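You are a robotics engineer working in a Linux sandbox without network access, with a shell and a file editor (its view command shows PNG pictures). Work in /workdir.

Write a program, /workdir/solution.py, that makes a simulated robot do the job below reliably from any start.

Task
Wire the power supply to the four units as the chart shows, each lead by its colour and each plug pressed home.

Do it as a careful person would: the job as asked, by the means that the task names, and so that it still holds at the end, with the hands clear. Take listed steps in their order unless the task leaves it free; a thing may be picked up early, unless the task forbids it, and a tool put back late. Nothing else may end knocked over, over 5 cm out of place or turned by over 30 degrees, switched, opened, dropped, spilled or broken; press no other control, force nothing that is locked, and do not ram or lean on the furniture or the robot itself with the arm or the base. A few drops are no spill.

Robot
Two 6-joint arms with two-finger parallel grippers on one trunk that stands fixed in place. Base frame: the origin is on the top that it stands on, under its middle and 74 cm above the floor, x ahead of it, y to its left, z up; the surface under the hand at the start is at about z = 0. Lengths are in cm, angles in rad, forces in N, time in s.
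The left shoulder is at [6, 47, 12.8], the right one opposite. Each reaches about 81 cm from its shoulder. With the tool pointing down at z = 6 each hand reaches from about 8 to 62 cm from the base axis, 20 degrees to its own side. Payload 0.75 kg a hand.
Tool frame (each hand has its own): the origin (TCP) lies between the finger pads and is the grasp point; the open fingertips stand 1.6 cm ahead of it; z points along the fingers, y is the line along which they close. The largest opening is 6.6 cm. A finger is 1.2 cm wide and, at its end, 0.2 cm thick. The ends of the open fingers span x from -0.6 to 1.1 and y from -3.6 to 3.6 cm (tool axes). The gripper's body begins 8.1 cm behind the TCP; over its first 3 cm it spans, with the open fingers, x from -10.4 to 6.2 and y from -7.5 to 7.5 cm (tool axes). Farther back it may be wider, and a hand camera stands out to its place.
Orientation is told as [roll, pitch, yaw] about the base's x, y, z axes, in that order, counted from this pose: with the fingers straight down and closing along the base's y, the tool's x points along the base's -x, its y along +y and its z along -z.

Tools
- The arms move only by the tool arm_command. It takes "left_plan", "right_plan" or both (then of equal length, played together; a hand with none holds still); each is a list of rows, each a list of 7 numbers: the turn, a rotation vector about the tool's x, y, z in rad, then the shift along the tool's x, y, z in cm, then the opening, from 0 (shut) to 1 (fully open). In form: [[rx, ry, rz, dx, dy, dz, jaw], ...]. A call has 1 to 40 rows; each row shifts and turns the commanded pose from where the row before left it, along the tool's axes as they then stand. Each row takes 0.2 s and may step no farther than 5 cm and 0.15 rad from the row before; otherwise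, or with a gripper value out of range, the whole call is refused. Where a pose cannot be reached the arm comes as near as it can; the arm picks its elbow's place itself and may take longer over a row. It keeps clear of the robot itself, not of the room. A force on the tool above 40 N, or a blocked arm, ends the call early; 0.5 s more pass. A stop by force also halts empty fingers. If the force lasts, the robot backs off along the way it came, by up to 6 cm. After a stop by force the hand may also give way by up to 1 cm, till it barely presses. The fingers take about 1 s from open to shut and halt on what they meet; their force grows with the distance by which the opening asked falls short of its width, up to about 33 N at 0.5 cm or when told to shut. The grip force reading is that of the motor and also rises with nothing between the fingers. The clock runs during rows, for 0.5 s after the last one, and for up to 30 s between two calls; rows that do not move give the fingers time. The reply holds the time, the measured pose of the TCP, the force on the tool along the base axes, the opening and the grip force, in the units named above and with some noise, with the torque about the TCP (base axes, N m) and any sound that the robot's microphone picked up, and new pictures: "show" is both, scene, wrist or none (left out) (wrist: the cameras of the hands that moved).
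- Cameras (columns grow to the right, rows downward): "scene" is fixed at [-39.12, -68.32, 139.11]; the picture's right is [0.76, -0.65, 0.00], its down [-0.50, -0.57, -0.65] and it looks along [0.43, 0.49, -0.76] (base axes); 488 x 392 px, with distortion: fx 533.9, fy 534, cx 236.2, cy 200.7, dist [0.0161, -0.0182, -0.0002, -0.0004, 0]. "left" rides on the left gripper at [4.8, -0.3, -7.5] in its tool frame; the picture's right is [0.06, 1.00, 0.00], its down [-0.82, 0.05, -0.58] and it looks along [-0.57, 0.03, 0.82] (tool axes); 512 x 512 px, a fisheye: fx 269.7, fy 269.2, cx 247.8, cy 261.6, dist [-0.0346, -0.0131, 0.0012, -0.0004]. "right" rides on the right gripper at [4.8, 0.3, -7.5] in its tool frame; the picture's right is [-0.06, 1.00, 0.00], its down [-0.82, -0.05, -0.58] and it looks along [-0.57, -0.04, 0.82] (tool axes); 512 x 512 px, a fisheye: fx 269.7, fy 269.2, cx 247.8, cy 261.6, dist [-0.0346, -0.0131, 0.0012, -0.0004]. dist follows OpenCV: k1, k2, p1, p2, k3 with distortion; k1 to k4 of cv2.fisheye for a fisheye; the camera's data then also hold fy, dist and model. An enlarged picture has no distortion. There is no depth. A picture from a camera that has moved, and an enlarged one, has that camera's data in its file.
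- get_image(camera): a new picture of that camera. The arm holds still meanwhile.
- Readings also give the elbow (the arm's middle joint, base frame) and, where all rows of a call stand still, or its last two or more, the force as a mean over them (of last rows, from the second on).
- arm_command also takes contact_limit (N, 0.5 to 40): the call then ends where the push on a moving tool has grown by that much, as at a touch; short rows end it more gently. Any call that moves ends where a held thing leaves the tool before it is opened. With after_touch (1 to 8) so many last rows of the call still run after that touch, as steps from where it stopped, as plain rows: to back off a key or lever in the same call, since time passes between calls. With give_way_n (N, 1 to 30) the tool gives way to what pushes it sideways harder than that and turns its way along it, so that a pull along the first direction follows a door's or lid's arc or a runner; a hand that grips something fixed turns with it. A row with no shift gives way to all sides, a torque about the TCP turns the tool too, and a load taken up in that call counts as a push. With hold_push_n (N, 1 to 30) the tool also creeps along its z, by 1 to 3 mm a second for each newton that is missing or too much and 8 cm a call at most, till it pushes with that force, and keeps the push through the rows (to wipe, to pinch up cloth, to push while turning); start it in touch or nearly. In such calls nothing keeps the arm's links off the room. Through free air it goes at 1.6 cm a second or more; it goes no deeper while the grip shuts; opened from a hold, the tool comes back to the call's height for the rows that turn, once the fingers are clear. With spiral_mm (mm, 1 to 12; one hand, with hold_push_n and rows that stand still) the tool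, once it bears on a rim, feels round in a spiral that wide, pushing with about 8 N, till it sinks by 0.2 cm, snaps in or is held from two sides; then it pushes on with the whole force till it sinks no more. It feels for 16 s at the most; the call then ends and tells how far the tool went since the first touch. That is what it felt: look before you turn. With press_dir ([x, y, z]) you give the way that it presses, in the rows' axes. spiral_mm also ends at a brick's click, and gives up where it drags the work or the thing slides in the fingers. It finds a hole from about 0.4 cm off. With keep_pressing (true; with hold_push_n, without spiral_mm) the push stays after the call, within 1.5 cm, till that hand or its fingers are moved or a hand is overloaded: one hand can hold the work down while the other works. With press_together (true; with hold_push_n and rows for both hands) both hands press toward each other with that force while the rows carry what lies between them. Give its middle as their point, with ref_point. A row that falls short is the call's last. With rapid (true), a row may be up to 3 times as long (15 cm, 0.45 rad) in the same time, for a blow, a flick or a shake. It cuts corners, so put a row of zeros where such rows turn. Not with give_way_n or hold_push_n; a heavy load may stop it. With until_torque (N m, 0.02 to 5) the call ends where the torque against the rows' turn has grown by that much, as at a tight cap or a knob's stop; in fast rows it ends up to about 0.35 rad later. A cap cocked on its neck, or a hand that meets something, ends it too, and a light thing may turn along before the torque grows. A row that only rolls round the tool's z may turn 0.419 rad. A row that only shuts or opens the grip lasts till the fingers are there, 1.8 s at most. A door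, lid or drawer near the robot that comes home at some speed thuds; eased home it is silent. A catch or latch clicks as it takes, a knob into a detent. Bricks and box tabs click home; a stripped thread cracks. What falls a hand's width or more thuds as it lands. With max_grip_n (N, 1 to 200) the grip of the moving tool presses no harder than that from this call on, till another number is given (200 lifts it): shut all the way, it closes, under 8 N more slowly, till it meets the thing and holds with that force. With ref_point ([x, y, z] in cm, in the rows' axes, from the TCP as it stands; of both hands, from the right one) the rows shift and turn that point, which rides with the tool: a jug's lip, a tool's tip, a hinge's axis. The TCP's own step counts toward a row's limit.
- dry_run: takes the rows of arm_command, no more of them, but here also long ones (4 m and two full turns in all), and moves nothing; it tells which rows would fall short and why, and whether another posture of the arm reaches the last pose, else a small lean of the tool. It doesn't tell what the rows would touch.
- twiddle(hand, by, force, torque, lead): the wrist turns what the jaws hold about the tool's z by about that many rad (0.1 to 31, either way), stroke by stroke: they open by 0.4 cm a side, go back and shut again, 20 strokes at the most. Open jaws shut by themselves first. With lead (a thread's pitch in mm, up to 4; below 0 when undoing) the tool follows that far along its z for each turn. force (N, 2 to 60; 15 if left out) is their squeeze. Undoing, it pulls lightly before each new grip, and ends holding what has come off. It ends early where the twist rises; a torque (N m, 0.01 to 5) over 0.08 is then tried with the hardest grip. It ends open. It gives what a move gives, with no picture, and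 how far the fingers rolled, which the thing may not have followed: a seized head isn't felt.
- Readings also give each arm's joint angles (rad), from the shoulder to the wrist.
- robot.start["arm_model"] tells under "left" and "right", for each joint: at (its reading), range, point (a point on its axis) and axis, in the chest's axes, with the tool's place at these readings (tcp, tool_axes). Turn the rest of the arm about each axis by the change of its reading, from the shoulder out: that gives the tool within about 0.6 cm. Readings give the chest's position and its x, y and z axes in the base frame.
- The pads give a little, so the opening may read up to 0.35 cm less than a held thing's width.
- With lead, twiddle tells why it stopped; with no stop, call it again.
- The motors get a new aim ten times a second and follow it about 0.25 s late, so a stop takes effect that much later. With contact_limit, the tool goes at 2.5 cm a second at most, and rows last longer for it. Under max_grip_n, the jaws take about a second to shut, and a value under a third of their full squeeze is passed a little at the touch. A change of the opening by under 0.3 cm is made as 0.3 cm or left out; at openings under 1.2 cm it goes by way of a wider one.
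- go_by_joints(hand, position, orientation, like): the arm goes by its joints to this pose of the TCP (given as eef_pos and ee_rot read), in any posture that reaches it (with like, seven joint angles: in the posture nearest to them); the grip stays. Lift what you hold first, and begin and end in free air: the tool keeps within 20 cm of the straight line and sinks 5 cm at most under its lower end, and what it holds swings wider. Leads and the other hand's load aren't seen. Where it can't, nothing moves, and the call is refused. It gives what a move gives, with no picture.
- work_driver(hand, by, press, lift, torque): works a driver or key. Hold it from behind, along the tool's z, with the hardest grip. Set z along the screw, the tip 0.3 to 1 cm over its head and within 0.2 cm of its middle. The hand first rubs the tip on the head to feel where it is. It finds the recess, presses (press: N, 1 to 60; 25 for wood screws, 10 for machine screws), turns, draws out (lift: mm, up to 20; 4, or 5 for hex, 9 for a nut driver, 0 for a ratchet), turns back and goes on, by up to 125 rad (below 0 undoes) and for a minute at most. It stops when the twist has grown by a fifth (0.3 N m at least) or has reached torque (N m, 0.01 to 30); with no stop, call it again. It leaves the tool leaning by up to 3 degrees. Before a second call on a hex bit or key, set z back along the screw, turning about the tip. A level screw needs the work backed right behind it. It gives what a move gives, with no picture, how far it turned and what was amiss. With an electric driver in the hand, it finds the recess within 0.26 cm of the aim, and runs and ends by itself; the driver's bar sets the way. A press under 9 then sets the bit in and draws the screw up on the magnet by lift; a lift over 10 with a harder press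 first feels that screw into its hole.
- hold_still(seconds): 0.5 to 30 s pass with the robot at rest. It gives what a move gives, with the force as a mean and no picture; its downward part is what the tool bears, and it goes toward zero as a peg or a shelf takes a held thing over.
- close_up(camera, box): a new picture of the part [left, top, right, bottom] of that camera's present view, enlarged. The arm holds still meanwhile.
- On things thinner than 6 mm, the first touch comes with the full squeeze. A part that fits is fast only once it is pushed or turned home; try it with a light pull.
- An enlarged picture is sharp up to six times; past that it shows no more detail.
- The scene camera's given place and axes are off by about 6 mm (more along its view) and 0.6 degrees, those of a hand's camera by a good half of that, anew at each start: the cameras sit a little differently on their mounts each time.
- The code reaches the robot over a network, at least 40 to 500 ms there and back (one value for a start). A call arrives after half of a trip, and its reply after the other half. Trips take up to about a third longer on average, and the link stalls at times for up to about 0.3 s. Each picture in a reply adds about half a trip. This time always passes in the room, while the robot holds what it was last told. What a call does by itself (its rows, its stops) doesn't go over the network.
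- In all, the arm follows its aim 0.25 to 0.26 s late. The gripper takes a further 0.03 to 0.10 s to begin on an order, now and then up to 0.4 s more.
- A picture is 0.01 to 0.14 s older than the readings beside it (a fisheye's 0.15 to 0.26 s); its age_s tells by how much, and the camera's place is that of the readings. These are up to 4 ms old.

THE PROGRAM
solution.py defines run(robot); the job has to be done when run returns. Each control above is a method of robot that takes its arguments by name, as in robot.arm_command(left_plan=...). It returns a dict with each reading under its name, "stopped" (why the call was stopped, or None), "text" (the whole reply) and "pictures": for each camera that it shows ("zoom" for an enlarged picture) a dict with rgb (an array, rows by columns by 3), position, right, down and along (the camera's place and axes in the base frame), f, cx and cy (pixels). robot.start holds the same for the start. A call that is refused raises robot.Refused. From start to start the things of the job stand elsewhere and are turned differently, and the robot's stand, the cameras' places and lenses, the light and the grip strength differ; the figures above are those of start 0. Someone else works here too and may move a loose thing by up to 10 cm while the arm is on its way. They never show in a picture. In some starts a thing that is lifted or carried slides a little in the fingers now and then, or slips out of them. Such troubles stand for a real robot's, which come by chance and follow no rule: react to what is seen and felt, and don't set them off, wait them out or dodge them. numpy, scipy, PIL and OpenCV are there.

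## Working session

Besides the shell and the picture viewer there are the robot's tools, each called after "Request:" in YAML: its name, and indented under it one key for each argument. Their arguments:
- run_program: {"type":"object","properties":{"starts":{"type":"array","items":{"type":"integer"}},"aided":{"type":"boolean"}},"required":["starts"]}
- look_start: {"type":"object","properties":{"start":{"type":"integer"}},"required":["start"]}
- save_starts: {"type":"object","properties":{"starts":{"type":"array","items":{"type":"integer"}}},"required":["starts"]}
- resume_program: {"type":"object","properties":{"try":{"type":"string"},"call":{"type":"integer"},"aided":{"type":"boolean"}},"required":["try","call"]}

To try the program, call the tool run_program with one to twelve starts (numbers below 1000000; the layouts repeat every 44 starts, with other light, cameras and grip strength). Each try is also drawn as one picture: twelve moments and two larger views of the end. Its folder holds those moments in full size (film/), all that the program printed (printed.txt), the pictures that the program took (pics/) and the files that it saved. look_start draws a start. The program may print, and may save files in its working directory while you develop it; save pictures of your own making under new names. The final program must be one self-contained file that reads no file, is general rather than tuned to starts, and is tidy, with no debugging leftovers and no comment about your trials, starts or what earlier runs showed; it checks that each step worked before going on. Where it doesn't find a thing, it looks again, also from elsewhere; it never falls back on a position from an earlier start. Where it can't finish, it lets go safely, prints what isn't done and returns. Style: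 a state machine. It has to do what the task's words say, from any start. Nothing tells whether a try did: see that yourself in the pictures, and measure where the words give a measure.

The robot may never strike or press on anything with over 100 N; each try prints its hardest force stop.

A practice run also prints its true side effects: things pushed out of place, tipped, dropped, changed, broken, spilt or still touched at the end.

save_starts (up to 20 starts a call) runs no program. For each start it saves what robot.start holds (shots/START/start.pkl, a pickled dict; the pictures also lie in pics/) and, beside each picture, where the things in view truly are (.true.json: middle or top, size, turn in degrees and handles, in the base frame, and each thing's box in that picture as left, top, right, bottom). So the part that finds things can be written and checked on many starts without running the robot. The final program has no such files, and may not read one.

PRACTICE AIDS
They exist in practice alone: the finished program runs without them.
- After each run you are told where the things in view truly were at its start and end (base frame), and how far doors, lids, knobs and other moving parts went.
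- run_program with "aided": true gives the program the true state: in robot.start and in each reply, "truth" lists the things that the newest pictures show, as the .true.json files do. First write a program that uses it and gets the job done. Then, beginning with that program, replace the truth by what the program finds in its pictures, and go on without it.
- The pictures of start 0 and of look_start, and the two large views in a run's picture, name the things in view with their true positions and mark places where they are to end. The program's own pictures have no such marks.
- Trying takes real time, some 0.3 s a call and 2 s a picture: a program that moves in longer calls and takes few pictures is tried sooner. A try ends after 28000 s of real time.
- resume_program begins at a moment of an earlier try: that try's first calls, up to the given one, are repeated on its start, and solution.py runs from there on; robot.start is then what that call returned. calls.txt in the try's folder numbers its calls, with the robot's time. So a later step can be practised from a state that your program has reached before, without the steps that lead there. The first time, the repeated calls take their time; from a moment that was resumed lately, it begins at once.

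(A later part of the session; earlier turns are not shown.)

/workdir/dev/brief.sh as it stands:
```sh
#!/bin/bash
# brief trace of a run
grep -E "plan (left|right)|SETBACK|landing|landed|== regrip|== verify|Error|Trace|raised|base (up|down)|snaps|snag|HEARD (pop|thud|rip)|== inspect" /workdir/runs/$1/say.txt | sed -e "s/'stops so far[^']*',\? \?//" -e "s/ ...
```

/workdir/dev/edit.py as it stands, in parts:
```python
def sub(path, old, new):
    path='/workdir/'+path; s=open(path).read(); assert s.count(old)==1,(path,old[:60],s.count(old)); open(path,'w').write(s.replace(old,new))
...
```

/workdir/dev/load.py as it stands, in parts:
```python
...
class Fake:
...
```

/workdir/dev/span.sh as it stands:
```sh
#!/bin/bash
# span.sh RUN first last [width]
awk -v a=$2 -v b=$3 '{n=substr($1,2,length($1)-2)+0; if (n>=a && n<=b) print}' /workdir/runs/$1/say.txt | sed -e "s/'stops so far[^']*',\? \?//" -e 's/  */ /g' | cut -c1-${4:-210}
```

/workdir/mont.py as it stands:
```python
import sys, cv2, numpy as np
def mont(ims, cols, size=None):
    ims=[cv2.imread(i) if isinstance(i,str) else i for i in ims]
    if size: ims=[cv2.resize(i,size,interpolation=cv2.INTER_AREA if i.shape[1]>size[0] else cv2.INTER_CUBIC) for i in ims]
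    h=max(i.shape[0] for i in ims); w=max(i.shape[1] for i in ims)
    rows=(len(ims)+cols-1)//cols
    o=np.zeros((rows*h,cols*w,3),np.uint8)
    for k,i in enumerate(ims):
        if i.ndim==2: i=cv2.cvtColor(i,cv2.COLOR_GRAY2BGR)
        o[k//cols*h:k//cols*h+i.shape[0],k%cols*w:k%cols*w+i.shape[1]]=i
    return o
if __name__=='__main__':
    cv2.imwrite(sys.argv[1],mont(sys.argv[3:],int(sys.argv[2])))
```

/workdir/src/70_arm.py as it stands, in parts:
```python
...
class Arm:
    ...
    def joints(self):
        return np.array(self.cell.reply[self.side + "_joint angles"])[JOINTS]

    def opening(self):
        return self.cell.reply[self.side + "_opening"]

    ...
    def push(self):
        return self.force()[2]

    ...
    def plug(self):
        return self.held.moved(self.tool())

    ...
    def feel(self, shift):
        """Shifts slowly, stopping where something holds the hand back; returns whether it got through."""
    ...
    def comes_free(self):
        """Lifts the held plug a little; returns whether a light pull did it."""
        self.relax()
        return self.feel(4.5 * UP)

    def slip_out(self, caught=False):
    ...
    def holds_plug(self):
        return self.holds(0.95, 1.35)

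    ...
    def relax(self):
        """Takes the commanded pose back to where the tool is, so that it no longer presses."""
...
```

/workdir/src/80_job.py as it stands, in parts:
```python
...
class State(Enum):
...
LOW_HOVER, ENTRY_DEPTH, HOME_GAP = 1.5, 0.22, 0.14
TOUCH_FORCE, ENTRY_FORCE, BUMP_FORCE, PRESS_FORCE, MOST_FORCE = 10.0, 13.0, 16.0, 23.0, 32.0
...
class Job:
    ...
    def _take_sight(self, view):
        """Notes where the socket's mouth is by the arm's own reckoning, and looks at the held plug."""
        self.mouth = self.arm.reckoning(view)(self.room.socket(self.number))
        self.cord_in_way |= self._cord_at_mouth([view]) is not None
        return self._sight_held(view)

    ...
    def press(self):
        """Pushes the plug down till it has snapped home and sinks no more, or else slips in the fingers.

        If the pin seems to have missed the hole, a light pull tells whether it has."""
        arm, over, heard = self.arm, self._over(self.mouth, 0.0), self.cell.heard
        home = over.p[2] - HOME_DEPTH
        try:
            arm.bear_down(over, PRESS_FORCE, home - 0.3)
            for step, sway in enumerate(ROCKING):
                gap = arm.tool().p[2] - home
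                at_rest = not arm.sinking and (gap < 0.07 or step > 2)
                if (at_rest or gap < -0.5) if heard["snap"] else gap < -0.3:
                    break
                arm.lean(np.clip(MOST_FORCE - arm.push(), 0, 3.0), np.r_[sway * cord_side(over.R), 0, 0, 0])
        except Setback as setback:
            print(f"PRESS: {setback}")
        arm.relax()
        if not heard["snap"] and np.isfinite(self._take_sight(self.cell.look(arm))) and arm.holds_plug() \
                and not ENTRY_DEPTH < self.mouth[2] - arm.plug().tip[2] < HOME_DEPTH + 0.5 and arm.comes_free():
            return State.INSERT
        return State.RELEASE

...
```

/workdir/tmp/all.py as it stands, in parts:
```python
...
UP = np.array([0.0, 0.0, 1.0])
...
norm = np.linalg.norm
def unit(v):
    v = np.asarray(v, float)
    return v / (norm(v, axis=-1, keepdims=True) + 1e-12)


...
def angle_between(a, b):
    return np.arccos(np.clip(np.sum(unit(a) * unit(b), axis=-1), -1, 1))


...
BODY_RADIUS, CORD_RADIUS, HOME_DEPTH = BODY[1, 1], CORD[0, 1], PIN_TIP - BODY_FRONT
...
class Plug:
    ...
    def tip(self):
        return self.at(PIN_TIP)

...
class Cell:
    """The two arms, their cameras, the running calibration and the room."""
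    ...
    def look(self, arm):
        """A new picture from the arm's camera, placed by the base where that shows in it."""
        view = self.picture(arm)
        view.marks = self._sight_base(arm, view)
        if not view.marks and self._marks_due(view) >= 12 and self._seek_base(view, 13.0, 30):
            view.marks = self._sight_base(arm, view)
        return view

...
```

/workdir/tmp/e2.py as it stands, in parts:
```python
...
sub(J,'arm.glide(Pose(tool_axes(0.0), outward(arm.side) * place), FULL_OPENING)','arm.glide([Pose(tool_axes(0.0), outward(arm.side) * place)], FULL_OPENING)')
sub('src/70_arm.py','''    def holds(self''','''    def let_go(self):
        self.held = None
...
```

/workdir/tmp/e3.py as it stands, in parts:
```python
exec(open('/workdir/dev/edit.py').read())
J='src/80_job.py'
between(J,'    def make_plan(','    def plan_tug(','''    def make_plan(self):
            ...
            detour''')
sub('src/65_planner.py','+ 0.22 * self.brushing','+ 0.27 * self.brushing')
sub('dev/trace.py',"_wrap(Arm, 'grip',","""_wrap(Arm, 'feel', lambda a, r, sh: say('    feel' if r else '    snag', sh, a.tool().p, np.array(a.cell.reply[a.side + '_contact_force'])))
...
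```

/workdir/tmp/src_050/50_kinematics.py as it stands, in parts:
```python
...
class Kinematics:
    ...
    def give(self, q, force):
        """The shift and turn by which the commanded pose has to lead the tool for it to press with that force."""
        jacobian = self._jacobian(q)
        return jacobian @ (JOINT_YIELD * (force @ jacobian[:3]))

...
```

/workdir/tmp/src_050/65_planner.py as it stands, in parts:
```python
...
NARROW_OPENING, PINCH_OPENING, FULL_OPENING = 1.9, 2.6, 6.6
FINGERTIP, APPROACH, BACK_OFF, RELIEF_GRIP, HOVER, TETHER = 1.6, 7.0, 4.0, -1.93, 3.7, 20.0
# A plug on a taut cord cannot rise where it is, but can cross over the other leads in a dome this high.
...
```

```bash
cd /workdir && python - <<'E'
exec(open('dev/edit.py').read())
sub('src/65_planner.py','4.0, -1.93, 3.7','4.0, -2.05, 3.7')
sub('src/70_arm.py','''        """Lifts the held plug a little; returns whether a light pull did it."""
        self.relax()
        return self.feel(4.5 * UP)
''','''        """Lifts the held plug a little; returns whether a light pull straight up did it."""
        self.relax()
        return self.feel(4.5 * unit(self.kinematics.give(self.joints(), UP)))
''')
sub('src/80_job.py','''        if not heard["snap"] and np.isfinite(self._take_sight(self.cell.look(arm))) and arm.holds_plug() \\
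                and not ENTRY_DEPTH < self.mouth[2] - arm.plug().tip[2] < HOME_DEPTH + 0.5 and arm.comes_free():
            return State.INSERT
''','''        if not heard["snap"] and np.isfinite(self._take_sight(self.cell.look(arm))) and arm.holds_plug():
            miss = arm.plug().tip - self.mouth
            if (miss[2] > -ENTRY_DEPTH or norm(miss[:2]) > 1.2) and arm.comes_free():
                return State.INSERT
''')
E
grep -n "def give" -A14 src/50_kinematics.py; python - <<'E'
exec(open('/workdir/dev/load.py').read())
first,log=pickle.load(open('/workdir/runs/050_start96/log.pkl','rb'))
un=lambda r:dict(r,pictures={c:dict(p,rgb=cv2.imdecode(p['rgb'],1)) for c,p in r['pictures'].items()})
cell=Cell(Fake(un(first))); A=[]
for n,kw,r in log:
    if 'left_eef_pos' in r:
        cell.reply=r
        for a in cell.arms.values(): A.append(np.degrees(angle_between(a.kinematics.give(a.joints(),UP),UP)))
print(np.percentile(A,[50,90,99,100]))
E
```

```text
40:    def give(self, q, force):
41-        """The shift and turn by which the commanded pose has to lead the tool for it to press with that force."""
42-        jacobian = self._jacobian(q)
43-        return jacobian @ (JOINT_YIELD * (force @ jacobian[:3]))
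44-
45-    def drag(self, q, way):
46-        """The force that the joints' friction shows as while the tool moves that way."""
47-        return JOINT_FRICTION @ np.abs(np.linalg.pinv(self._jacobian(q))[:, :3] @ way)
48-
49-    def solve(self, R, p):
50-        """Joint angles, elbow, wrist and the reach to spare for tool poses (any number at once)."""
51-        z = R[..., 2]
52-        wrist = p - self.hand * z
53-        d = wrist - self.shoulder
54-        heading, span = np.arctan2(d[..., 1], d[..., 0]), norm(d, axis=-1)Traceback (most recent call last):
  File "<stdin>", line 8, in <module>
  File "/workdir/tmp/all.py", line 56, in angle_between
    return np.arccos(np.clip(np.sum(unit(a) * unit(b), axis=-1), -1, 1))
                                    ~~~~~~~~^~~~~~~~~
ValueError: operands could not be broadcast together with shapes (6,) (3,) 
```

```bash
cd /workdir && python - <<'E'
exec(open('/workdir/dev/load.py').read())
first,log=pickle.load(open('/workdir/runs/050_start96/log.pkl','rb'))
un=lambda r:dict(r,pictures={c:dict(p,rgb=cv2.imdecode(p['rgb'],1)) for c,p in r['pictures'].items()})
cell=Cell(Fake(un(first))); A=[]
for n,kw,r in log:
    if 'left_eef_pos' in r:
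        cell.reply=r
        for a in cell.arms.values():
            if .9<a.opening()<1.3: A.append(np.degrees(angle_between(a.kinematics.give(a.joints(),UP)[:3],UP)))
print(np.percentile(A,[10,50,90,99,100]))
E
```

```text
[12.42 20.97 45.91 52.32 53.81]
```

```bash
cd /workdir && python - <<'E'
exec(open('dev/edit.py').read())
sub('src/70_arm.py','''        return self.feel(4.5 * unit(self.kinematics.give(self.joints(), UP)))
''','''        return self.feel(self.kinematics.give(self.joints(), 25.0 * UP)[:3]) and self.feel(2.0 * UP)
''')
E
./build.sh "RESUME=('050_start97', 297)" "STOP['calls']=45" "_R=restore
def restore(*a):
    job=_R(*a); job.arm=arm=job.cell.arms['right']; arm.aim=arm.reading(); arm.aim_is_sure=False; arm.jaw=0
    arm.held=Plug([.04,0,1.29],[.89,0,.46]); job.colour='green'; job.number=SOCKET_NAMES.index('D')
    def first():
        free=arm.comes_free(); say('comes free',free,arm.tool().p,arm.force()); return State.RELEASE
    job.find_base=first
    return job"
```

```text
(no output)
```

Request:
resume_program:
  try: "050_start97"
  call: 346
  aided: true

```text
start 97: the program ran to its end; ended at 509 s after 51 calls; force stops 0; side effects: rack red lamp is still touched; picture: runs/054_start97/film.png
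truly, at the start (base frame, cm): red lead middle [44.3, -6.5, 0.3]; red plug middle [37.9, -3.4, 0.7], turned 81.0 degrees; red plug middle [37.2, -7.5, 0.7], turned 81.0 degrees; blue lead middle [37.0, 47.6, 0.3]; blue plug middle [28.0, 49.1, 0.7], turned 94.0 degrees; blue plug middle [28.2, 44.9, 0.7], turned 94.0 degrees; yellow lead middle [40.4, 37.9, 0.3]; yellow plug middle [31.5, 40.0, 0.7], turned 90.0 degrees; yellow plug middle [31.5, 35.8, 0.7], turned 90.0 degrees; green lead middle [23.7, -8.0, 0.3]; green plug middle [14.8, -10.2, 0.7], turned 117.0 degrees; green plug middle [16.7, -13.9, 0.7], turned 117.0 degrees; machine base middle [36.5, 14.2, 2.3], turned -94.0 degrees; new temperature probe middle [32.0, -31.1, 2.8], turned -94.0 degrees; wiring chart middle [60.3, 10.4, 13.3], turned -102.0 degrees; probe holder middle [32.0, -31.1, 1.2], turned -94.0 degrees
truly, at the end (base frame, cm): red lead middle [44.2, -6.6, 0.9]; red plug middle [37.9, -3.4, 0.7], turned 81.0 degrees; red plug middle [37.0, -7.9, 3.0], turned 81.0 degrees; blue lead middle [39.7, 23.0, 8.4]; blue plug middle [32.9, 24.3, 6.0], turned 87.0 degrees; blue plug middle [41.9, 17.2, 6.0], turned 14.0 degrees; yellow lead middle [38.7, 6.2, 11.6]; yellow plug middle [31.7, 4.6, 6.0], turned -61.0 degrees; yellow plug middle [41.4, 10.6, 6.0], turned 1.0 degrees; green lead middle [37.8, 11.7, 9.3]; green plug middle [32.5, 17.8, 6.0], turned -65.0 degrees; green plug middle [41.0, 3.9, 6.1], turned -171.0 degrees; machine base middle [36.5, 14.2, 2.3], turned -94.0 degrees; new temperature probe middle [32.0, -31.1, 2.8], turned -94.0 degrees; probe holder middle [32.0, -31.1, 1.2], turned -94.0 degrees; wiring chart middle [60.3, 10.4, 13.3], turned -102.0 degrees
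```

```bash
cd /workdir && dev/span.sh 054_start97 0 60 170 | sed 's/TRUE.*t[0-9] \[/T[/' | grep -v "relax\|look" | head -60
```

```text
[3] snag [0.66 0.99 4.74] [41.04 3.76 6.12] [2.1 1.7 1. ]
[3] comes free False [41.04 3.76 6.12] [2.1 1.7 1. ]
[3] == release green t=457 wall=14
[5] grip 2.6 2.56 [41.09 3.82 6.23]
[7] feel [0. 0. 8.] [41.48 0.22 15.54] [ 3.4 2.2 -7.4]
[7] == choose_lead green t=464 wall=26
[7] == inspect green t=464 wall=26
[9] seated D [41.09 4.54 6.33] ax[ 0. -0.04 -1. ] s0.97 gap 0.38 dist 17 T[41.0, 4.1, 6.3] y-169 t4
[9] == regrip green t=464 wall=29
[13] seated D [41.01 4.67 6.3 ] ax[-0.03 -0.11 -0.99] s0.97 gap 0.37 dist 18 T[41.0, 4.1, 6.3] y-169 t4
[16] seated D [41.09 4.61 6.14] ax[-0.01 -0.09 -1. ] s0.97 gap 0.20 dist 16 T[41.0, 4.1, 6.3] y-169 t4
[21] seated D [41.02 4.67 6.14] ax[-0.02 -0.12 -0.99] s0.97 gap 0.21 dist 11 T[41.0, 4.1, 6.3] y-169 t3
[24] grip 0.0 0.55 [40.99 4.52 9.44]
[24] == press green t=476 wall=65
[24] bear 23.0 [41.04 4.05 10.18]
[25] nudge [-0.19 -0.67 -1.28] tip [-0.06 0.48 -0.76] F [1. 1.5 7. ] 0.55
[26] nudge [-0.17 -0.67 -1.28] tip [-0.19 0.18 -0.77] F [-1.1 0. 11.9] 0.55
[27] HEARD snap
[27] nudge [-0.07 -0.45 -1.26] tip [-0.16 0.08 -0.89] F [ 6.1 8.4 21.2] 0.55
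[28] nudge [-0.11 -0.14 -0.58] tip [-0.16 0.02 -0.93] F [-3.7 -2.2 18.2] 0.55
[29] == release green t=484 wall=101
[31] grip 2.6 2.55 [40.86 4. 8.62]
[33] feel [0. 0. 2.] [40.01 1.74 12.27] [ 1.7 3.1 -6.3]
[33] == choose_lead green t=488 wall=114
[33] == find_plugs red t=488 wall=114
[37] note red ['[38.01 -3.15 0.8 ] ax[-0.97 0.22 -0.07] s0.98', '[37.4 -7.26 0.8 ] ax[-0.99 0.15 0. ] s0.98'] 2 TRUE [37.9, -3.4, 0.7] y81 t90 [37.2, -7.5, 0.7] y81 t90
[37] == make_plan red t=493 wall=123
[37] plan right -90 cost 18.1 red [37.4 -7.26 0.8 ] (array([ 26.08, -17.79, 0.64]), -85) 
[37] == pick red t=493 wall=126
[39] loose [37.37 -7.2 0.64] ax[-0.98 0.16 -0.13] s0.97 inhand [-0.06 -0.3 8.06] F 3.5 TRUE [37.9, -3.4, 0.7] y81 t90 [37.2, -7.5, 0.7] y81 t90
[41] loose [37.37 -7.18 0.64] ax[-0.98 0.15 -0.1 ] s0.97 inhand [ 0.04 -0.09 3.42] F 2.0 TRUE [37.9, -3.4, 0.7] y81 t90 [37.2, -7.5, 0.7] y81 t90
[46] loose [37.27 -7.13 0.64] ax[-0.99 0.15 0.01] s0.97 inhand [-0.33 0.04 1.41] F 4.4 TRUE [37.9, -3.4, 0.7] y81 t90 [37.2, -7.5, 0.7] y81 t90
[49] loose [37.35 -7.23 0.64] ax[-0.99 0.14 0.01] s0.97 inhand [ 0.09 -0.03 0.82] F 2.4 TRUE [37.9, -3.4, 0.7] y81 t90 [37.2, -7.5, 0.7] y81 t90
[50] grip 0.0 1.15 [37.26 -7.21 1.46]
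[51] picked 1.15 [ 0.09 -0. 0.82] ax[-1. 0. -0.02] s0.00
[51] == relay red t=509 wall=153
[51] snaps [(304, 6), (330, 6)] wall 153
```

```bash
cd /workdir && python - <<'E'
exec(open('dev/edit.py').read())
sub('src/80_job.py','''at_rest = not arm.sinking and (gap < 0.07 or step > 2)''','''at_rest = not arm.sinking and (gap < 0.07 and arm.push() > PRESS_FORCE + 2 or step > 2)''')
E
./build.sh; grep -n "truth" src/*.py | head -3; grep -n "truth" dev/trace.py | head -8
```

```text
17:    return 'TRUE ' + ' '.join(f"{t['centre']} y{t['yaw']:.0f} t{t['tilt']}" for t in job.cell.robot.things(f'{c} plug')) if job.cell.robot.truth else ''
51:    if j.cell.robot.truth:
```

Request:
run_program:
  starts: [90,98,143,100,102,105,106,158,115,108,110,113]
  aided: true

```text
start 90: the program ran to its end; ended at 716 s after 559 calls; force stops 1, the hardest at 40 N; side effects: none; picture: runs/055_start90/film.png
truly, at the start (base frame, cm): red lead middle [29.2, 0.1, 0.3]; red plug middle [20.5, 2.8, 0.7], turned 86.0 degrees; red plug middle [20.2, -1.4, 0.7], turned 86.0 degrees; blue lead middle [29.8, 47.1, 0.3]; blue plug middle [21.0, 44.4, 0.7], turned 121.0 degrees; blue plug middle [23.2, 40.8, 0.7], turned 121.0 degrees; yellow lead middle [30.9, 31.6, 0.3]; yellow plug middle [21.8, 32.3, 0.7], turned 100.0 degrees; yellow plug middle [22.5, 28.2, 0.7], turned 99.0 degrees; green lead middle [32.4, -10.9, 0.3]; green plug middle [23.8, -7.6, 0.7], turned 82.0 degrees; green plug middle [23.3, -11.8, 0.7], turned 82.0 degrees; machine base middle [36.9, 12.3, 2.3], turned -92.0 degrees; new temperature probe middle [33.9, -33.2, 2.8], turned -92.0 degrees; wiring chart middle [61.5, 1.6, 13.3], turned -97.0 degrees; probe holder middle [33.9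, -33.2, 1.2], turned -92.0 degrees
truly, at the end (base frame, cm): red lead middle [36.1, 17.3, 10.1]; red plug middle [42.8, 21.8, 6.0], turned -167.0 degrees; red plug middle [32.8, 9.1, 6.0], turned -155.0 degrees; blue lead middle [37.6, 16.6, 12.9]; blue plug middle [42.5, 15.2, 6.0], turned -64.0 degrees; blue plug middle [33.4, 22.2, 6.0], turned 99.0 degrees; yellow lead middle [36.6, 7.2, 13.1]; yellow plug middle [32.6, 2.5, 6.0], turned -69.0 degrees; yellow plug middle [42.2, 8.6, 6.0], turned -3.0 degrees; green lead middle [36.0, 8.2, 9.8]; green plug middle [33.1, 15.6, 6.0], turned -179.0 degrees; green plug middle [41.9, 2.0, 6.0], turned -147.0 degrees; head cover middle [31.2, -53.3, 6.7], turned -92.0 degrees; new temperature probe middle [33.9, -33.2, 2.8], turned -92.0 degrees; probe holder middle [33.9, -33.2, 1.2], turned -92.0 degrees; steamer head leaflet middle [63.0, -54.7, 13.3], turned -92.0 degrees
PRESS: the right arm was stopped

start 98: the program ran to its end; ended at 734 s after 482 calls; force stops 0; side effects: none; picture: runs/055_start98/film.png
truly, at the start (base frame, cm): red lead middle [23.8, -0.8, 0.3]; red plug middle [14.8, 1.7, 0.7], turned 110.0 degrees; red plug middle [16.2, -2.3, 0.7], turned 110.0 degrees; blue lead middle [25.4, 39.8, 0.3]; blue plug middle [16.4, 38.2, 0.7], turned 113.0 degrees; blue plug middle [18.0, 34.4, 0.7], turned 113.0 degrees; yellow lead middle [38.6, 38.2, 0.3]; yellow plug middle [29.9, 35.7, 0.7], turned 120.0 degrees; yellow plug middle [32.0, 32.0, 0.7], turned 120.0 degrees; green lead middle [31.1, -16.8, 0.3]; green plug middle [24.7, -10.3, 0.7], turned 58.0 degrees; green plug middle [22.4, -13.8, 0.7], turned 58.0 degrees; machine base middle [33.9,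 13.8, 2.3], turned -90.0 degrees; new temperature probe middle [32.1, -31.7, 2.8], turned -90.0 degrees; wiring chart middle [58.4, 11.7, 13.3], turned -86.0 degrees; probe holder middle [32.1, -31.7, 1.2], turned -90.0 degrees
truly, at the end (base frame, cm): red lead middle [34.0, 17.1, 9.8]; red plug middle [39.0, 23.6, 6.0], turned -48.0 degrees; red plug middle [29.7, 10.4, 6.0], turned -79.0 degrees; blue lead middle [34.0, 18.5, 13.9]; blue plug middle [39.1, 17.0, 6.0], turned -12.0 degrees; blue plug middle [29.6, 23.6, 6.0], turned 100.0 degrees; yellow lead middle [33.7, 7.2, 9.3]; yellow plug middle [39.1, 10.4, 6.0], turned -19.0 degrees; yellow plug middle [29.7, 3.8, 6.0], turned -70.0 degrees; green lead middle [34.4, 8.8, 8.9]; green plug middle [39.1, 3.8, 6.0], turned -155.0 degrees; green plug middle [29.6, 17.0, 6.0], turned -160.0 degrees; head cover middle [29.9, -51.9, 6.7], turned -90.0 degrees; new temperature probe middle [32.1, -31.7, 2.8], turned -90.0 degrees; probe holder middle [32.1, -31.7, 1.2], turned -90.0 degrees; steamer head leaflet middle [61.8, -52.4, 13.3], turned -90.0 degrees

start 143: the program ran to its end; ended at 938 s after 547 calls; force stops 0; side effects: none; picture: runs/055_start143/film.png
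truly, at the start (base frame, cm): red lead middle [29.3, -11.0, 0.3]; red plug middle [20.7, -8.0, 0.7], turned 84.0 degrees; red plug middle [20.2, -12.2, 0.7], turned 84.0 degrees; blue lead middle [19.0, 32.3, 0.3]; blue plug middle [9.9, 31.6, 0.7], turned 108.0 degrees; blue plug middle [11.1, 27.6, 0.7], turned 108.0 degrees; yellow lead middle [44.5, 26.6, 0.3]; yellow plug middle [36.2, 29.4, 0.7], turned 77.0 degrees; yellow plug middle [35.2, 25.3, 0.7], turned 77.0 degrees; green lead middle [35.7, -24.5, 0.3]; green plug middle [27.4, -20.6, 0.7], turned 78.0 degrees; green plug middle [26.5, -24.7, 0.7], turned 78.0 degrees; machine base middle [29.4, 8.3, 2.3], turned -92.0 degrees; wiring chart middle [55.3, 3.1, 13.3], turned -92.0 degrees; new temperature probe middle [26.7, -37.1, 2.8], turned -92.0 degrees; probe holder middle [26.7, -37.1, 1.2], turned -92.0 degrees
truly, at the end (base frame, cm): red lead middle [31.1, 10.9, 12.5]; red plug middle [34.9, 18.1, 6.0], turned -165.0 degrees; red plug middle [25.1, 5.2, 6.0], turned -40.0 degrees; blue lead middle [30.1, 11.6, 7.7]; blue plug middle [34.7, 11.5, 6.0], turned -80.0 degrees; blue plug middle [25.5, 18.3, 6.0], turned 96.0 degrees; yellow lead middle [31.7, -0.7, 10.2]; yellow plug middle [25.0, -1.4, 6.0], turned -16.0 degrees; yellow plug middle [34.5, 4.9, 6.0], turned 128.0 degrees; green lead middle [29.5, 2.9, 8.7]; green plug middle [34.3, -1.7, 6.0], turned -137.0 degrees; green plug middle [25.3, 11.7, 6.0], turned -150.0 degrees; head cover middle [24.1, -57.2, 6.7], turned -92.0 degrees; new temperature probe middle [26.7, -37.1, 2.8], turned -92.0 degrees; probe holder middle [26.7, -37.1, 1.2], turned -92.0 degrees; steamer head leaflet middle [55.9, -58.4, 13.3], turned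 -92.0 degrees
INSERT: the yellow plug has turned too far in the fingers
PICK: the yellow plug keeps moving away
INSERT: the red plug has turned too far in the fingers

start 100: the program ran to its end; ended at 687 s after 516 calls; force stops 2, the hardest at 46 N; side effects: none; picture: runs/055_start100/film.png
truly, at the start (base frame, cm): red lead middle [22.5, -4.3, 0.3]; red plug middle [14.5, 0.2, 0.7], turned 74.0 degrees; red plug middle [13.3, -3.9, 0.7], turned 74.0 degrees; blue lead middle [44.1, 44.2, 0.3]; blue plug middle [35.7, 47.8, 0.7], turned 80.0 degrees; blue plug middle [35.0, 43.7, 0.7], turned 80.0 degrees; yellow lead middle [31.4, 37.8, 0.3]; yellow plug middle [22.3, 37.9, 0.7], turned 103.0 degrees; yellow plug middle [23.2, 33.9, 0.7], turned 103.0 degrees; green lead middle [39.4, -16.0, 0.3]; green plug middle [32.8, -14.4, 0.7], turned 78.0 degrees; green plug middle [31.9, -18.5, 0.7], turned 78.0 degrees; head cover middle [26.2, -51.1, 6.7], turned -90.0 degrees; steamer head leaflet middle [58.1, -51.6, 13.3], turned -90.0 degrees; new temperature probe middle [28.3, -30.9, 2.8], turned -90.0 degrees; probe holder middle [28.3, -30.9, 1.2], turned -90.0 degrees
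truly, at the end (base frame, cm): red lead middle [32.5, 15.3, 10.6]; red plug middle [25.8, 11.3, 6.0], turned 58.0 degrees; red plug middle [35.3, 24.5, 6.0], turned -8.0 degrees; blue lead middle [31.7, 23.5, 8.0]; blue plug middle [25.8, 24.5, 6.0], turned 108.0 degrees; blue plug middle [35.2, 17.9, 6.0], turned 15.0 degrees; yellow lead middle [27.5, 9.6, 7.6]; yellow plug middle [25.8, 4.7, 6.0], turned -73.0 degrees; yellow plug middle [35.1, 11.2, 6.0], turned 32.0 degrees; green lead middle [27.6, 12.6, 9.0]; green plug middle [35.1, 4.7, 6.0], turned 154.0 degrees; green plug middle [25.8, 17.9, 6.0], turned -60.0 degrees; head cover middle [26.2, -51.1, 6.7], turned -90.0 degrees; new temperature probe middle [28.3, -30.9, 2.8], turned -90.0 degrees; probe holder middle [28.3, -30.9, 1.2], turned -90.0 degrees; steamer head leaflet middle [58.1, -51.6, 13.3], turned -90.0 degrees
PICK: the left arm was stopped
PRESS: the left arm was stopped

start 102: the program ran to its end; ended at 631 s after 438 calls; force stops 0; side effects: none; picture: runs/055_start102/film.png
truly, at the start (base frame, cm): red lead middle [27.4, -6.2, 0.3]; red plug middle [18.3, -4.8, 0.7], turned 94.0 degrees; red plug middle [18.7, -9.0, 0.7], turned 94.0 degrees; blue lead middle [48.5, 40.0, 0.3]; blue plug middle [40.3, 44.0, 0.7], turned 78.0 degrees; blue plug middle [39.4, 39.9, 0.7], turned 78.0 degrees; yellow lead middle [24.5, 15.2, 0.3]; yellow plug middle [17.6, 21.3, 0.7], turned 62.0 degrees; yellow plug middle [15.7, 17.6, 0.7], turned 62.0 degrees; green lead middle [20.6, -12.1, 0.3]; green plug middle [11.7, -9.2, 0.7], turned 90.0 degrees; green plug middle [11.8, -13.4, 0.7], turned 90.0 degrees; machine base middle [33.8, 9.7, 2.3], turned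 -96.0 degrees; wiring chart middle [60.5, -0.2, 13.3], turned -94.0 degrees; new temperature probe middle [27.8, -35.4, 2.8], turned -96.0 degrees; probe holder middle [27.8, -35.4, 1.2], turned -96.0 degrees
truly, at the end (base frame, cm): red lead middle [35.3, 11.6, 13.1]; red plug middle [29.3, 6.8, 6.0], turned -82.0 degrees; red plug middle [39.9, 19.0, 6.0], turned -21.0 degrees; blue lead middle [35.0, 15.7, 7.5]; blue plug middle [30.6, 20.0, 6.0], turned 91.0 degrees; blue plug middle [39.3, 12.5, 6.0], turned 104.0 degrees; yellow lead middle [29.9, 5.2, 7.8]; yellow plug middle [28.6, 0.3, 6.0], turned -54.0 degrees; yellow plug middle [38.5, 5.9, 6.0], turned -19.0 degrees; green lead middle [36.6, 8.3, 10.6]; green plug middle [29.9, 13.4, 6.0], turned 53.0 degrees; green plug middle [38.0, -0.7, 6.0], turned -147.0 degrees; head cover middle [23.8, -55.3, 6.7], turned -96.0 degrees; new temperature probe middle [27.8, -35.4, 2.8], turned -96.0 degrees; probe holder middle [27.8, -35.4, 1.2], turned -96.0 degrees; steamer head leaflet middle [55.5, -58.8, 13.3], turned -96.0 degrees
PICK: the blue plug is not where it was
PRESS: the left arm was stopped

start 105: the program ran to its end; ended at 1037 s after 797 calls; force stops 1, the hardest at 40 N; side effects: none; picture: runs/055_start105/film.png
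truly, at the start (base frame, cm): red lead middle [25.1, -1.3, 0.3]; red plug middle [18.1, 4.8, 0.7], turned 90.0 degrees; red plug middle [18.1, 0.6, 0.7], turned 90.0 degrees; blue lead middle [30.8, 46.7, 0.3]; blue plug middle [21.8, 45.0, 0.7], turned 115.0 degrees; blue plug middle [23.6, 41.2, 0.7], turned 115.0 degrees; yellow lead middle [25.4, 21.4, 0.3]; yellow plug middle [16.4, 23.1, 0.7], turned 93.0 degrees; yellow plug middle [16.6, 19.0, 0.7], turned 93.0 degrees; green lead middle [27.2, -17.8, 0.3]; green plug middle [20.6, -11.4, 0.7], turned 59.0 degrees; green plug middle [18.5, -15.0, 0.7], turned 59.0 degrees; machine base middle [34.0, 12.7, 2.3], turned -91.0 degrees; wiring chart middle [58.4, 4.4, 13.3], turned -81.0 degrees; new temperature probe middle [31.9, -32.7, 2.8], turned -91.0 degrees; probe holder middle [31.9, -32.7, 1.2], turned -91.0 degrees
truly, at the end (base frame, cm): red lead middle [34.2, 15.7, 9.8]; red plug middle [39.3, 21.8, 6.0], turned -64.0 degrees; red plug middle [29.4, 8.9, 6.0], turned -73.0 degrees; blue lead middle [33.1, 15.6, 7.8]; blue plug middle [39.1, 15.2, 6.0], turned -81.0 degrees; blue plug middle [29.9, 22.1, 6.0], turned 95.0 degrees; yellow lead middle [30.9, 5.6, 7.1]; yellow plug middle [29.2, 2.3, 6.0], turned -64.0 degrees; yellow plug middle [38.9, 8.6, 6.0], turned 31.0 degrees; green lead middle [32.0, 7.7, 9.2]; green plug middle [38.6, 2.0, 6.0], turned 69.0 degrees; green plug middle [29.7, 15.5, 6.0], turned -61.0 degrees; head cover middle [29.6, -52.9, 6.7], turned -91.0 degrees; new temperature probe middle [31.9, -32.7, 2.8], turned -91.0 degrees; probe holder middle [31.9, -32.7, 1.2], turned -91.0 degrees; steamer head leaflet middle [61.4, -53.6, 13.3], turned -91.0 degrees
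RELAY: the right arm was stopped
CARRY: the yellow plug cannot be seated as it is held
CARRY: the left arm was stopped
PICK: the green plug keeps moving away
PRESS: the left arm was stopped

start 106: the program ran to its end; ended at 992 s after 654 calls; force stops 0; side effects: none; picture: runs/055_start106/film.png
truly, at the start (base frame, cm): red lead middle [38.3, -7.0, 0.3]; red plug middle [29.3, -8.2, 0.7], turned 110.0 degrees; red plug middle [30.7, -12.1, 0.7], turned 110.0 degrees; blue lead middle [35.8, 36.5, 0.3]; blue plug middle [26.6, 36.3, 0.7], turned 104.0 degrees; blue plug middle [27.7, 32.3, 0.7], turned 104.0 degrees; yellow lead middle [20.8, 28.5, 0.3]; yellow plug middle [12.0, 31.1, 0.7], turned 87.0 degrees; yellow plug middle [11.8, 26.9, 0.7], turned 87.0 degrees; green lead middle [20.7, -4.4, 0.3]; green plug middle [12.0, -7.6, 0.7], turned 125.0 degrees; green plug middle [14.5, -11.0, 0.7], turned 125.0 degrees; head cover middle [25.9, -54.0, 6.7], turned -88.0 degrees; steamer head leaflet middle [57.8, -53.3, 13.3], turned -88.0 degrees; new temperature probe middle [27.3, -33.7, 2.8], turned -88.0 degrees; probe holder middle [27.3, -33.7, 1.2], turned -88.0 degrees
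truly, at the end (base frame, cm): red lead middle [25.9, 16.4, 7.9]; red plug middle [32.3, 21.7, 6.0], turned -75.0 degrees; red plug middle [23.4, 8.2, 6.0], turned -57.0 degrees; blue lead middle [30.4, 20.6, 7.6]; blue plug middle [22.9, 21.4, 6.0], turned 96.0 degrees; blue plug middle [32.5, 15.1, 6.0], turned 6.0 degrees; yellow lead middle [28.9, 3.4, 10.0]; yellow plug middle [32.8, 8.6, 6.0], turned -131.0 degrees; yellow plug middle [23.6, 1.6, 6.0], turned -2.0 degrees; green lead middle [32.1, 10.9, 9.2]; green plug middle [23.2, 14.8, 6.0], turned 56.0 degrees; green plug middle [33.0, 2.0, 6.0], turned -127.0 degrees; head cover middle [25.9, -54.0, 6.7], turned -88.0 degrees; new temperature probe middle [27.3, -33.7, 2.8], turned -88.0 degrees; probe holder middle [27.3, -33.7, 1.2], turned -88.0 degrees; steamer head leaflet middle [57.8, -53.3, 13.3], turned -88.0 degrees
CARRY: the left arm was stopped
PICK: the yellow plug keeps moving away
PICK: the blue plug is not where it was

start 158: the program ran to its end; ended at 908 s after 505 calls; force stops 0; side effects: none; picture: runs/055_start158/film.png
truly, at the start (base frame, cm): red lead middle [27.3, -12.4, 0.3]; red plug middle [19.0, -8.7, 0.7], turned 79.0 degrees; red plug middle [18.2, -12.8, 0.7], turned 79.0 degrees; blue lead middle [38.9, 52.0, 0.3]; blue plug middle [30.4, 48.7, 0.7], turned 125.0 degrees; blue plug middle [32.8, 45.2, 0.7], turned 125.0 degrees; yellow lead middle [22.6, 25.1, 0.3]; yellow plug middle [14.1, 28.5, 0.7], turned 81.0 degrees; yellow plug middle [13.5, 24.4, 0.7], turned 81.0 degrees; green lead middle [24.6, -19.8, 0.3]; green plug middle [16.0, -16.6, 0.7], turned 82.0 degrees; green plug middle [15.5, -20.7, 0.7], turned 82.0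 degrees; machine base middle [31.5, 12.3, 2.3], turned -88.0 degrees; wiring chart middle [56.3, 8.2, 13.3], turned -88.0 degrees; new temperature probe middle [31.2, -33.3, 2.8], turned -88.0 degrees; probe holder middle [31.2, -33.3, 1.2], turned -88.0 degrees
truly, at the end (base frame, cm): red lead middle [29.2, 16.6, 12.1]; red plug middle [27.6, 9.2, 6.0], turned -58.0 degrees; red plug middle [36.5, 22.7, 6.0], turned 22.0 degrees; blue lead middle [30.8, 15.9, 9.8]; blue plug middle [36.7, 16.0, 6.0], turned -82.0 degrees; blue plug middle [27.1, 22.3, 6.0], turned 97.0 degrees; yellow lead middle [31.8, 5.9, 7.6]; yellow plug middle [36.9, 9.5, 6.0], turned -67.0 degrees; yellow plug middle [27.8, 2.5, 6.0], turned -70.0 degrees; green lead middle [29.4, 8.4, 9.6]; green plug middle [37.1, 2.9, 6.0], turned 140.0 degrees; green plug middle [27.3, 15.8, 6.0], turned -86.0 degrees; head cover middle [29.8, -53.5, 6.7], turned -88.0 degrees; new temperature probe middle [31.2, -33.3, 2.8], turned -88.0 degrees; probe holder middle [31.2, -33.3, 1.2], turned -88.0 degrees; steamer head leaflet middle [61.6, -52.9, 13.3], turned -88.0 degrees

start 115: the program ran to its end; ended at 830 s after 557 calls; force stops 1, the hardest at 42 N; side effects: none; picture: runs/055_start115/film.png
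truly, at the start (base frame, cm): red lead middle [49.1, -9.5, 0.3]; red plug middle [42.3, -5.3, 0.7], turned 64.0 degrees; red plug middle [40.4, -9.1, 0.7], turned 64.0 degrees; blue lead middle [29.8, 36.2, 0.3]; blue plug middle [20.8, 37.9, 0.7], turned 93.0 degrees; blue plug middle [21.0, 33.7, 0.7], turned 93.0 degrees; yellow lead middle [30.2, 23.8, 0.3]; yellow plug middle [21.4, 26.1, 0.7], turned 89.0 degrees; yellow plug middle [21.3, 21.9, 0.7], turned 89.0 degrees; green lead middle [43.5, -16.5, 0.3]; green plug middle [35.2, -20.4, 0.7], turned 128.0 degrees; green plug middle [37.7, -23.7, 0.7], turned 128.0 degrees; machine base middle [38.3, 12.2, 2.3], turned -90.0 degrees; new temperature probe middle [36.5, -33.3, 2.8], turned -90.0 degrees; probe holder middle [36.5, -33.3, 1.2], turned -90.0 degrees; wiring chart middle [63.8, 8.0, 13.3], turned -94.0 degrees
truly, at the end (base frame, cm): red lead middle [36.7, 15.4, 8.6]; red plug middle [43.5, 22.2, 6.0], turned -22.0 degrees; red plug middle [34.1, 9.1, 6.0], turned 99.0 degrees; blue lead middle [37.4, 15.5, 9.0]; blue plug middle [43.5, 15.7, 6.0], turned -71.0 degrees; blue plug middle [34.2, 22.3, 6.0], turned 101.0 degrees; yellow lead middle [40.7, 3.2, 9.8]; yellow plug middle [34.0, 2.5, 6.0], turned -54.0 degrees; yellow plug middle [43.4, 9.0, 6.0], turned 91.0 degrees; green lead middle [35.6, 7.0, 8.1]; green plug middle [43.4, 2.5, 6.0], turned -165.0 degrees; green plug middle [34.2, 15.7, 6.0], turned -113.0 degrees; head cover middle [34.3, -53.5, 6.7], turned -90.0 degrees; new temperature probe middle [36.5, -33.3, 2.8], turned -90.0 degrees; probe holder middle [36.5, -33.3, 1.2], turned -90.0 degrees; scrap tray middle [27.7, -74.2, 1.1], turned -90.0 degrees
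PICK: the yellow plug is not where it was
PICK: the left arm was stopped
INSPECT: the left arm is held back
FREE_CORD: the left arm was stopped

start 108: the program ran to its end; ended at 1180 s after 780 calls; force stops 0; side effects: none; picture: runs/055_start108/film.png
truly, at the start (base frame, cm): red lead middle [24.7, -1.3, 0.3]; red plug middle [16.2, 1.9, 0.7], turned 82.0 degrees; red plug middle [15.6, -2.2, 0.7], turned 82.0 degrees; blue lead middle [40.7, 39.3, 0.4]; blue plug middle [32.0, 42.1, 0.6], turned 84.0 degrees; blue plug middle [31.7, 38.0, 0.7], turned 87.0 degrees; yellow lead middle [37.3, 34.6, 0.3]; yellow plug middle [28.8, 31.3, 0.7], turned 125.0 degrees; yellow plug middle [31.2, 27.8, 0.7], turned 125.0 degrees; green lead middle [37.4, -20.1, 0.3]; green plug middle [29.3, -15.7, 0.7], turned 75.0 degrees; green plug middle [28.3, -19.8, 0.7], turned 75.0 degrees; machine base middle [32.2, 9.8, 2.3], turned -92.0 degrees; wiring chart middle [58.0, 5.6, 13.3], turned -89.0 degrees; new temperature probe middle [28.9, -35.6, 2.8], turned -92.0 degrees; probe holder middle [28.9, -35.6, 1.2], turned -92.0 degrees
truly, at the end (base frame, cm): red lead middle [34.8, 11.6, 8.0]; red plug middle [37.8, 19.3, 6.0], turned -74.0 degrees; red plug middle [27.9, 6.5, 6.0], turned -162.0 degrees; blue lead middle [31.7, 15.0, 11.3]; blue plug middle [37.6, 12.7, 6.0], turned -76.0 degrees; blue plug middle [28.4, 19.7, 6.0], turned 99.0 degrees; yellow lead middle [29.5, 3.7, 12.5]; yellow plug middle [27.7, -0.1, 6.0], turned -58.0 degrees; yellow plug middle [37.2, 6.1, 6.0], turned 21.0 degrees; green lead middle [34.4, 8.2, 10.5]; green plug middle [37.0, -0.4, 6.0], turned -139.0 degrees; green plug middle [28.1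, 13.1, 6.0], turned 152.0 degrees; head cover middle [26.1, -55.7, 6.7], turned -92.0 degrees; new temperature probe middle [28.9, -35.6, 2.8], turned -92.0 degrees; probe holder middle [28.9, -35.6, 1.2], turned -92.0 degrees; steamer head leaflet middle [57.9, -57.3, 13.3], turned -92.0 degrees
PICK: the blue plug is not where it was
PICK: the blue plug is not where it was
PICK: the blue plug lies too close to something
PLAN_TUG: the blue lead is out of the hands' reach
PICK: the blue plug is not where it was
PINCH_CORD: the fingers did not close on the blue cord alone
PICK: the blue plug is not where it was
PICK: the blue plug is not where it was

start 110: the program ran to its end; ended at 753 s after 636 calls; force stops 0; side effects: none; picture: runs/055_start110/film.png
truly, at the start (base frame, cm): red lead middle [20.7, -8.4, 0.3]; red plug middle [12.0, -5.6, 0.7], turned 85.0 degrees; red plug middle [11.7, -9.8, 0.7], turned 85.0 degrees; blue lead middle [16.4, 27.0, 0.3]; blue plug middle [7.4, 29.1, 0.7], turned 91.0 degrees; blue plug middle [7.5, 24.9, 0.7], turned 91.0 degrees; yellow lead middle [41.0, 30.9, 0.3]; yellow plug middle [32.6, 34.2, 0.7], turned 82.0 degrees; yellow plug middle [32.0, 30.1, 0.7], turned 82.0 degrees; green lead middle [34.6, -14.2, 0.3]; green plug middle [25.5, -14.8, 0.7], turned 107.0 degrees; green plug middle [26.7, -18.8, 0.7], turned 107.0 degrees; machine base middle [29.0, 11.0, 2.3], turned -87.0 degrees; wiring chart middle [54.3, 11.1, 13.3], turned -96.0 degrees; new temperature probe middle [29.6, -34.5, 2.8], turned -87.0 degrees; probe holder middle [29.6, -34.5, 1.2], turned -87.0 degrees
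truly, at the end (base frame, cm): red lead middle [26.3, 14.7, 11.5]; red plug middle [25.0, 7.5, 6.0], turned -52.0 degrees; red plug middle [33.8, 21.1, 6.0], turned -28.0 degrees; blue lead middle [28.4, 14.5, 7.5]; blue plug middle [34.1, 14.6, 6.0], turned -86.0 degrees; blue plug middle [24.4, 20.7, 6.0], turned 107.0 degrees; yellow lead middle [30.4, 4.2, 11.0]; yellow plug middle [34.4, 8.0, 6.0], turned -155.0 degrees; yellow plug middle [25.3, 1.0, 6.0], turned -79.0 degrees; green lead middle [32.5, 9.3, 9.6]; green plug middle [34.7, 1.4, 6.0], turned -156.0 degrees; green plug middle [24.7, 14.1, 6.0], turned 174.0 degrees; head cover middle [28.5, -54.8, 6.7], turned -87.0 degrees; new temperature probe middle [29.6, -34.5, 2.8], turned -87.0 degrees; probe holder middle [29.6, -34.5, 1.2], turned -87.0 degrees; steamer head leaflet middle [60.4, -53.6, 13.3], turned -87.0 degrees

start 113: the program ran to its end; ended at 793 s after 617 calls; force stops 2, the hardest at 40 N; side effects: none; picture: runs/055_start113/film.png
truly, at the start (base frame, cm): red lead middle [26.3, 3.7, 0.3]; red plug middle [17.5, 6.2, 0.7], turned 87.0 degrees; red plug middle [17.3, 2.0, 0.7], turned 87.0 degrees; blue lead middle [46.6, 48.7, 0.3]; blue plug middle [37.5, 49.4, 0.7], turned 99.0 degrees; blue plug middle [38.2, 45.2, 0.7], turned 99.0 degrees; yellow lead middle [43.2, 29.0, 0.3]; yellow plug middle [36.7, 35.2, 0.7], turned 55.0 degrees; yellow plug middle [34.3, 31.7, 0.7], turned 55.0 degrees; green lead middle [33.9, -4.0, 0.3]; green plug middle [25.2, -6.8, 0.7], turned 121.0 degrees; green plug middle [27.3, -10.4, 0.7], turned 121.0 degrees; machine base middle [35.4, 12.6, 2.3], turned -86.0 degrees; wiring chart middle [60.4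, 9.3, 13.3], turned -90.0 degrees; new temperature probe middle [37.1, -32.9, 2.8], turned -86.0 degrees; probe holder middle [37.1, -32.9, 1.2], turned -86.0 degrees
truly, at the end (base frame, cm): red lead middle [36.5, 14.9, 8.3]; red plug middle [39.9, 22.7, 6.0], turned -157.0 degrees; red plug middle [31.5, 8.8, 6.0], turned -57.0 degrees; blue lead middle [37.2, 20.8, 7.5]; blue plug middle [30.6, 22.0, 6.0], turned -27.0 degrees; blue plug middle [40.4, 16.1, 6.0], turned 144.0 degrees; yellow lead middle [33.4, 8.6, 8.6]; yellow plug middle [32.0, 2.3, 6.0], turned -174.0 degrees; yellow plug middle [40.9, 9.5, 6.0], turned 18.0 degrees; green lead middle [36.6, 10.0, 13.7]; green plug middle [31.0, 15.4, 6.0], turned 86.0 degrees; green plug middle [41.4, 3.0, 6.0], turned -151.0 degrees; head cover middle [36.5, -53.2, 6.7], turned -86.0 degrees; new temperature probe middle [37.1, -32.9, 2.8], turned -86.0 degrees; probe holder middle [37.1, -32.9, 1.2], turned -86.0 degrees; scrap tray middle [31.5, -74.4, 1.1], turned -86.0 degrees
INSERT: the yellow plug has turned too far in the fingers
PRESS: the left arm was stopped
PRESS: the left arm was stopped
```

```bash
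cd /workdir && rm -rf tmp/src_055 && cp -r src tmp/src_055 && python - <<'E'
import pickle,glob
for d in sorted(glob.glob('/workdir/runs/055_*')):
  first,log=pickle.load(open(d+'/log.pkl','rb'))
  for i,(n,kw,r) in enumerate(log):
    if r.get('stopped') and 'as much as was asked' not in r['stopped']: print(d[-8:],i+1,r['stopped'][:95])
E
for s in 100 115; do echo "--- $s"; dev/brief.sh 055_start$s 150 | grep -v "landing\|landed\|verify"; done; python dev/t_final.py 055_
```

```text
start100 321 stopped in row 1 (left hand): the force on the tool passed its limit at 46 N (the readings are 
start100 404 stopped in row 4 (left hand): the force on the tool passed its limit at 44 N (the readings are 
start102 391 stopped in row 1 (left hand): the held thing left the tool; the commanded pose is now the measu
start105 179 stopped in row 9 (left hand): the held thing left the tool; the commanded pose is now the measu
start105 285 stopped in row 6 (left hand): the held thing left the tool; the commanded pose is now the measu
start105 655 stopped in row 4 (left hand): the force on the tool passed its limit at 40 N (the readings are 
start106 192 stopped in row 5 (left hand): the held thing left the tool; the commanded pose is now the measu
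start113 516 stopped in row 2 (left hand): the force on the tool passed its limit at 40 N (the readings are 
start113 606 stopped in row 4 (left hand): the force on the tool passed its limit at 40 N (the readings are 
start115 208 stopped in row 4 (left hand): the held thing left the tool; the commanded pose is now the measu
start115 502 stopped in row 1 (left hand): the force on the tool passed its limit at 42 N (the readings are 
_start90 122 stopped in row 4 (right hand): the force on the tool passed its limit at 40 N (the readings are
--- 100
[34] plan left 52 cost 6.9 yellow [22.22 37.95 0.71] HEATER 
[74] plan left 52 cost 2.9 yellow [11.5 11.9 1.03] C 
[124] plan left 52 cost 5.7 blue [35.63 47.94 0.51] PUMP 
[164] plan left 52 cost 4.5 blue [35.85 42.34 0.71] B 
[204] plan right 90 cost 18.5 green [ 32.35 -18.44 0.66] (array([ 17.39, -14.77, 0.64]), -105) 
[228] plan left 64 cost 15.5 green [ 17.71 -13.98 0.43] BRUSH 
[271] plan left -70 cost 20.9 green [24.4 36.96 0.86] (array([ 5.93, 17.91, 0.64]), 180) 
[308] plan left 44 cost 7.2 green [19.15 15.48 1.17] D 
[321] !! SETBACK pick the left arm was stopped ['stopped in row 1 (left hand): the force on the tool passed its limit at 46 N  measured one']
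[329] plan left 52 cost 7.4 green [16.88 16.61 1.1 ] D 
[366] plan left 58 cost 16.5 red [14.65 0.33 0.67] LAMP 
[409] == inspect red t=551 wall=1576
[435] == regrip red t=584 wall=1703
[463] == inspect red t=611 wall=1834
[471] plan left 64 cost 9.4 red [22.59 -5.04 0.75] A 
[502] == inspect red t=665 wall=2000
[516] wall 2038
--- 115
[38] plan left 90 cost 5.0 yellow [21.23 26.48 0.74] (array([ 5.45, 22.27, 0.64]), 180) LIFT right [ 9.9 -8.24 4.94]
[68] raised [-0.22 1.4 2.02] [-2.3, 2.1, -21.9] 5.59
[69] base up [([38.4, 12.5, 3.2], -91.0, 6)] TRUE [21.1, 26.6, 4.0] y89 t90 [21.3, 21.7, 0.7] y93 t90
[81] base down [([38.3, 12.4, 2.3], -90.0, 0)] TRUE [5.8, 22.1, 0.7] y97 t90 [9.7, 14.3, 0.7] y121 t90
[85] plan left 52 cost 6.0 yellow [ 5.69 22.12 0.9 ] HEATER 
[124] plan left 52 cost 3.6 yellow [19.2 6.67 0.91] C 
[145] !! SETBACK pick the yellow plug is not where it was []
[152] plan left 52 cost 4.2 yellow [24.56 2.14 1.17] C 
[197] plan left 52 cost 5.1 blue [20.47 38.25 0.8 ] PUMP 
[208] !! SETBACK pick the left arm was stopped ['stopped in row 4 (left hand): the held thing left the tool; the commanded pose is now the measured on
[216] plan left 52 cost 5.1 blue [20.76 34.07 0.83] PUMP 
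[257] plan left 52 cost 3.1 blue [42.25 37.67 0.99] B 
[295] plan right 58 cost 15.9 green [ 35.44 -19.77 0.68] D 
[334] == inspect green t=487 wall=1252
[341] plan left 58 cost 4.3 green [30.87 -4.55 1.39] BRUSH 
[378] plan right 58 cost 17.1 red [40.61 -8.63 0.86] LAMP 
[415] plan left 58 cost 8.9 red [37.21 -9.23 0.99] A 
[457] == inspect red t=667 wall=1803
[463] !! SETBACK inspect the left arm is held back []
[463] == inspect yellow t=683 wall=1887
[469] == inspect yellow t=690 wall=1901
[475] == inspect red t=697 wall=1916
[502] !! SETBACK free_cord the left arm was stopped ['stopped in row 1 (left hand): the force on the tool passed its limit at 42 N  measured one']
[506] == inspect green t=746 wall=2088
[516] == inspect green t=761 wall=2116
[521] == inspect blue t=764 wall=2125
[532] == inspect red t=779 wall=2153
[537] == inspect blue t=785 wall=2163
[545] == inspect yellow t=802 wall=2197
[557] wall 2244
105 [ 0 15 82  5  0  0  0  3  0]
```

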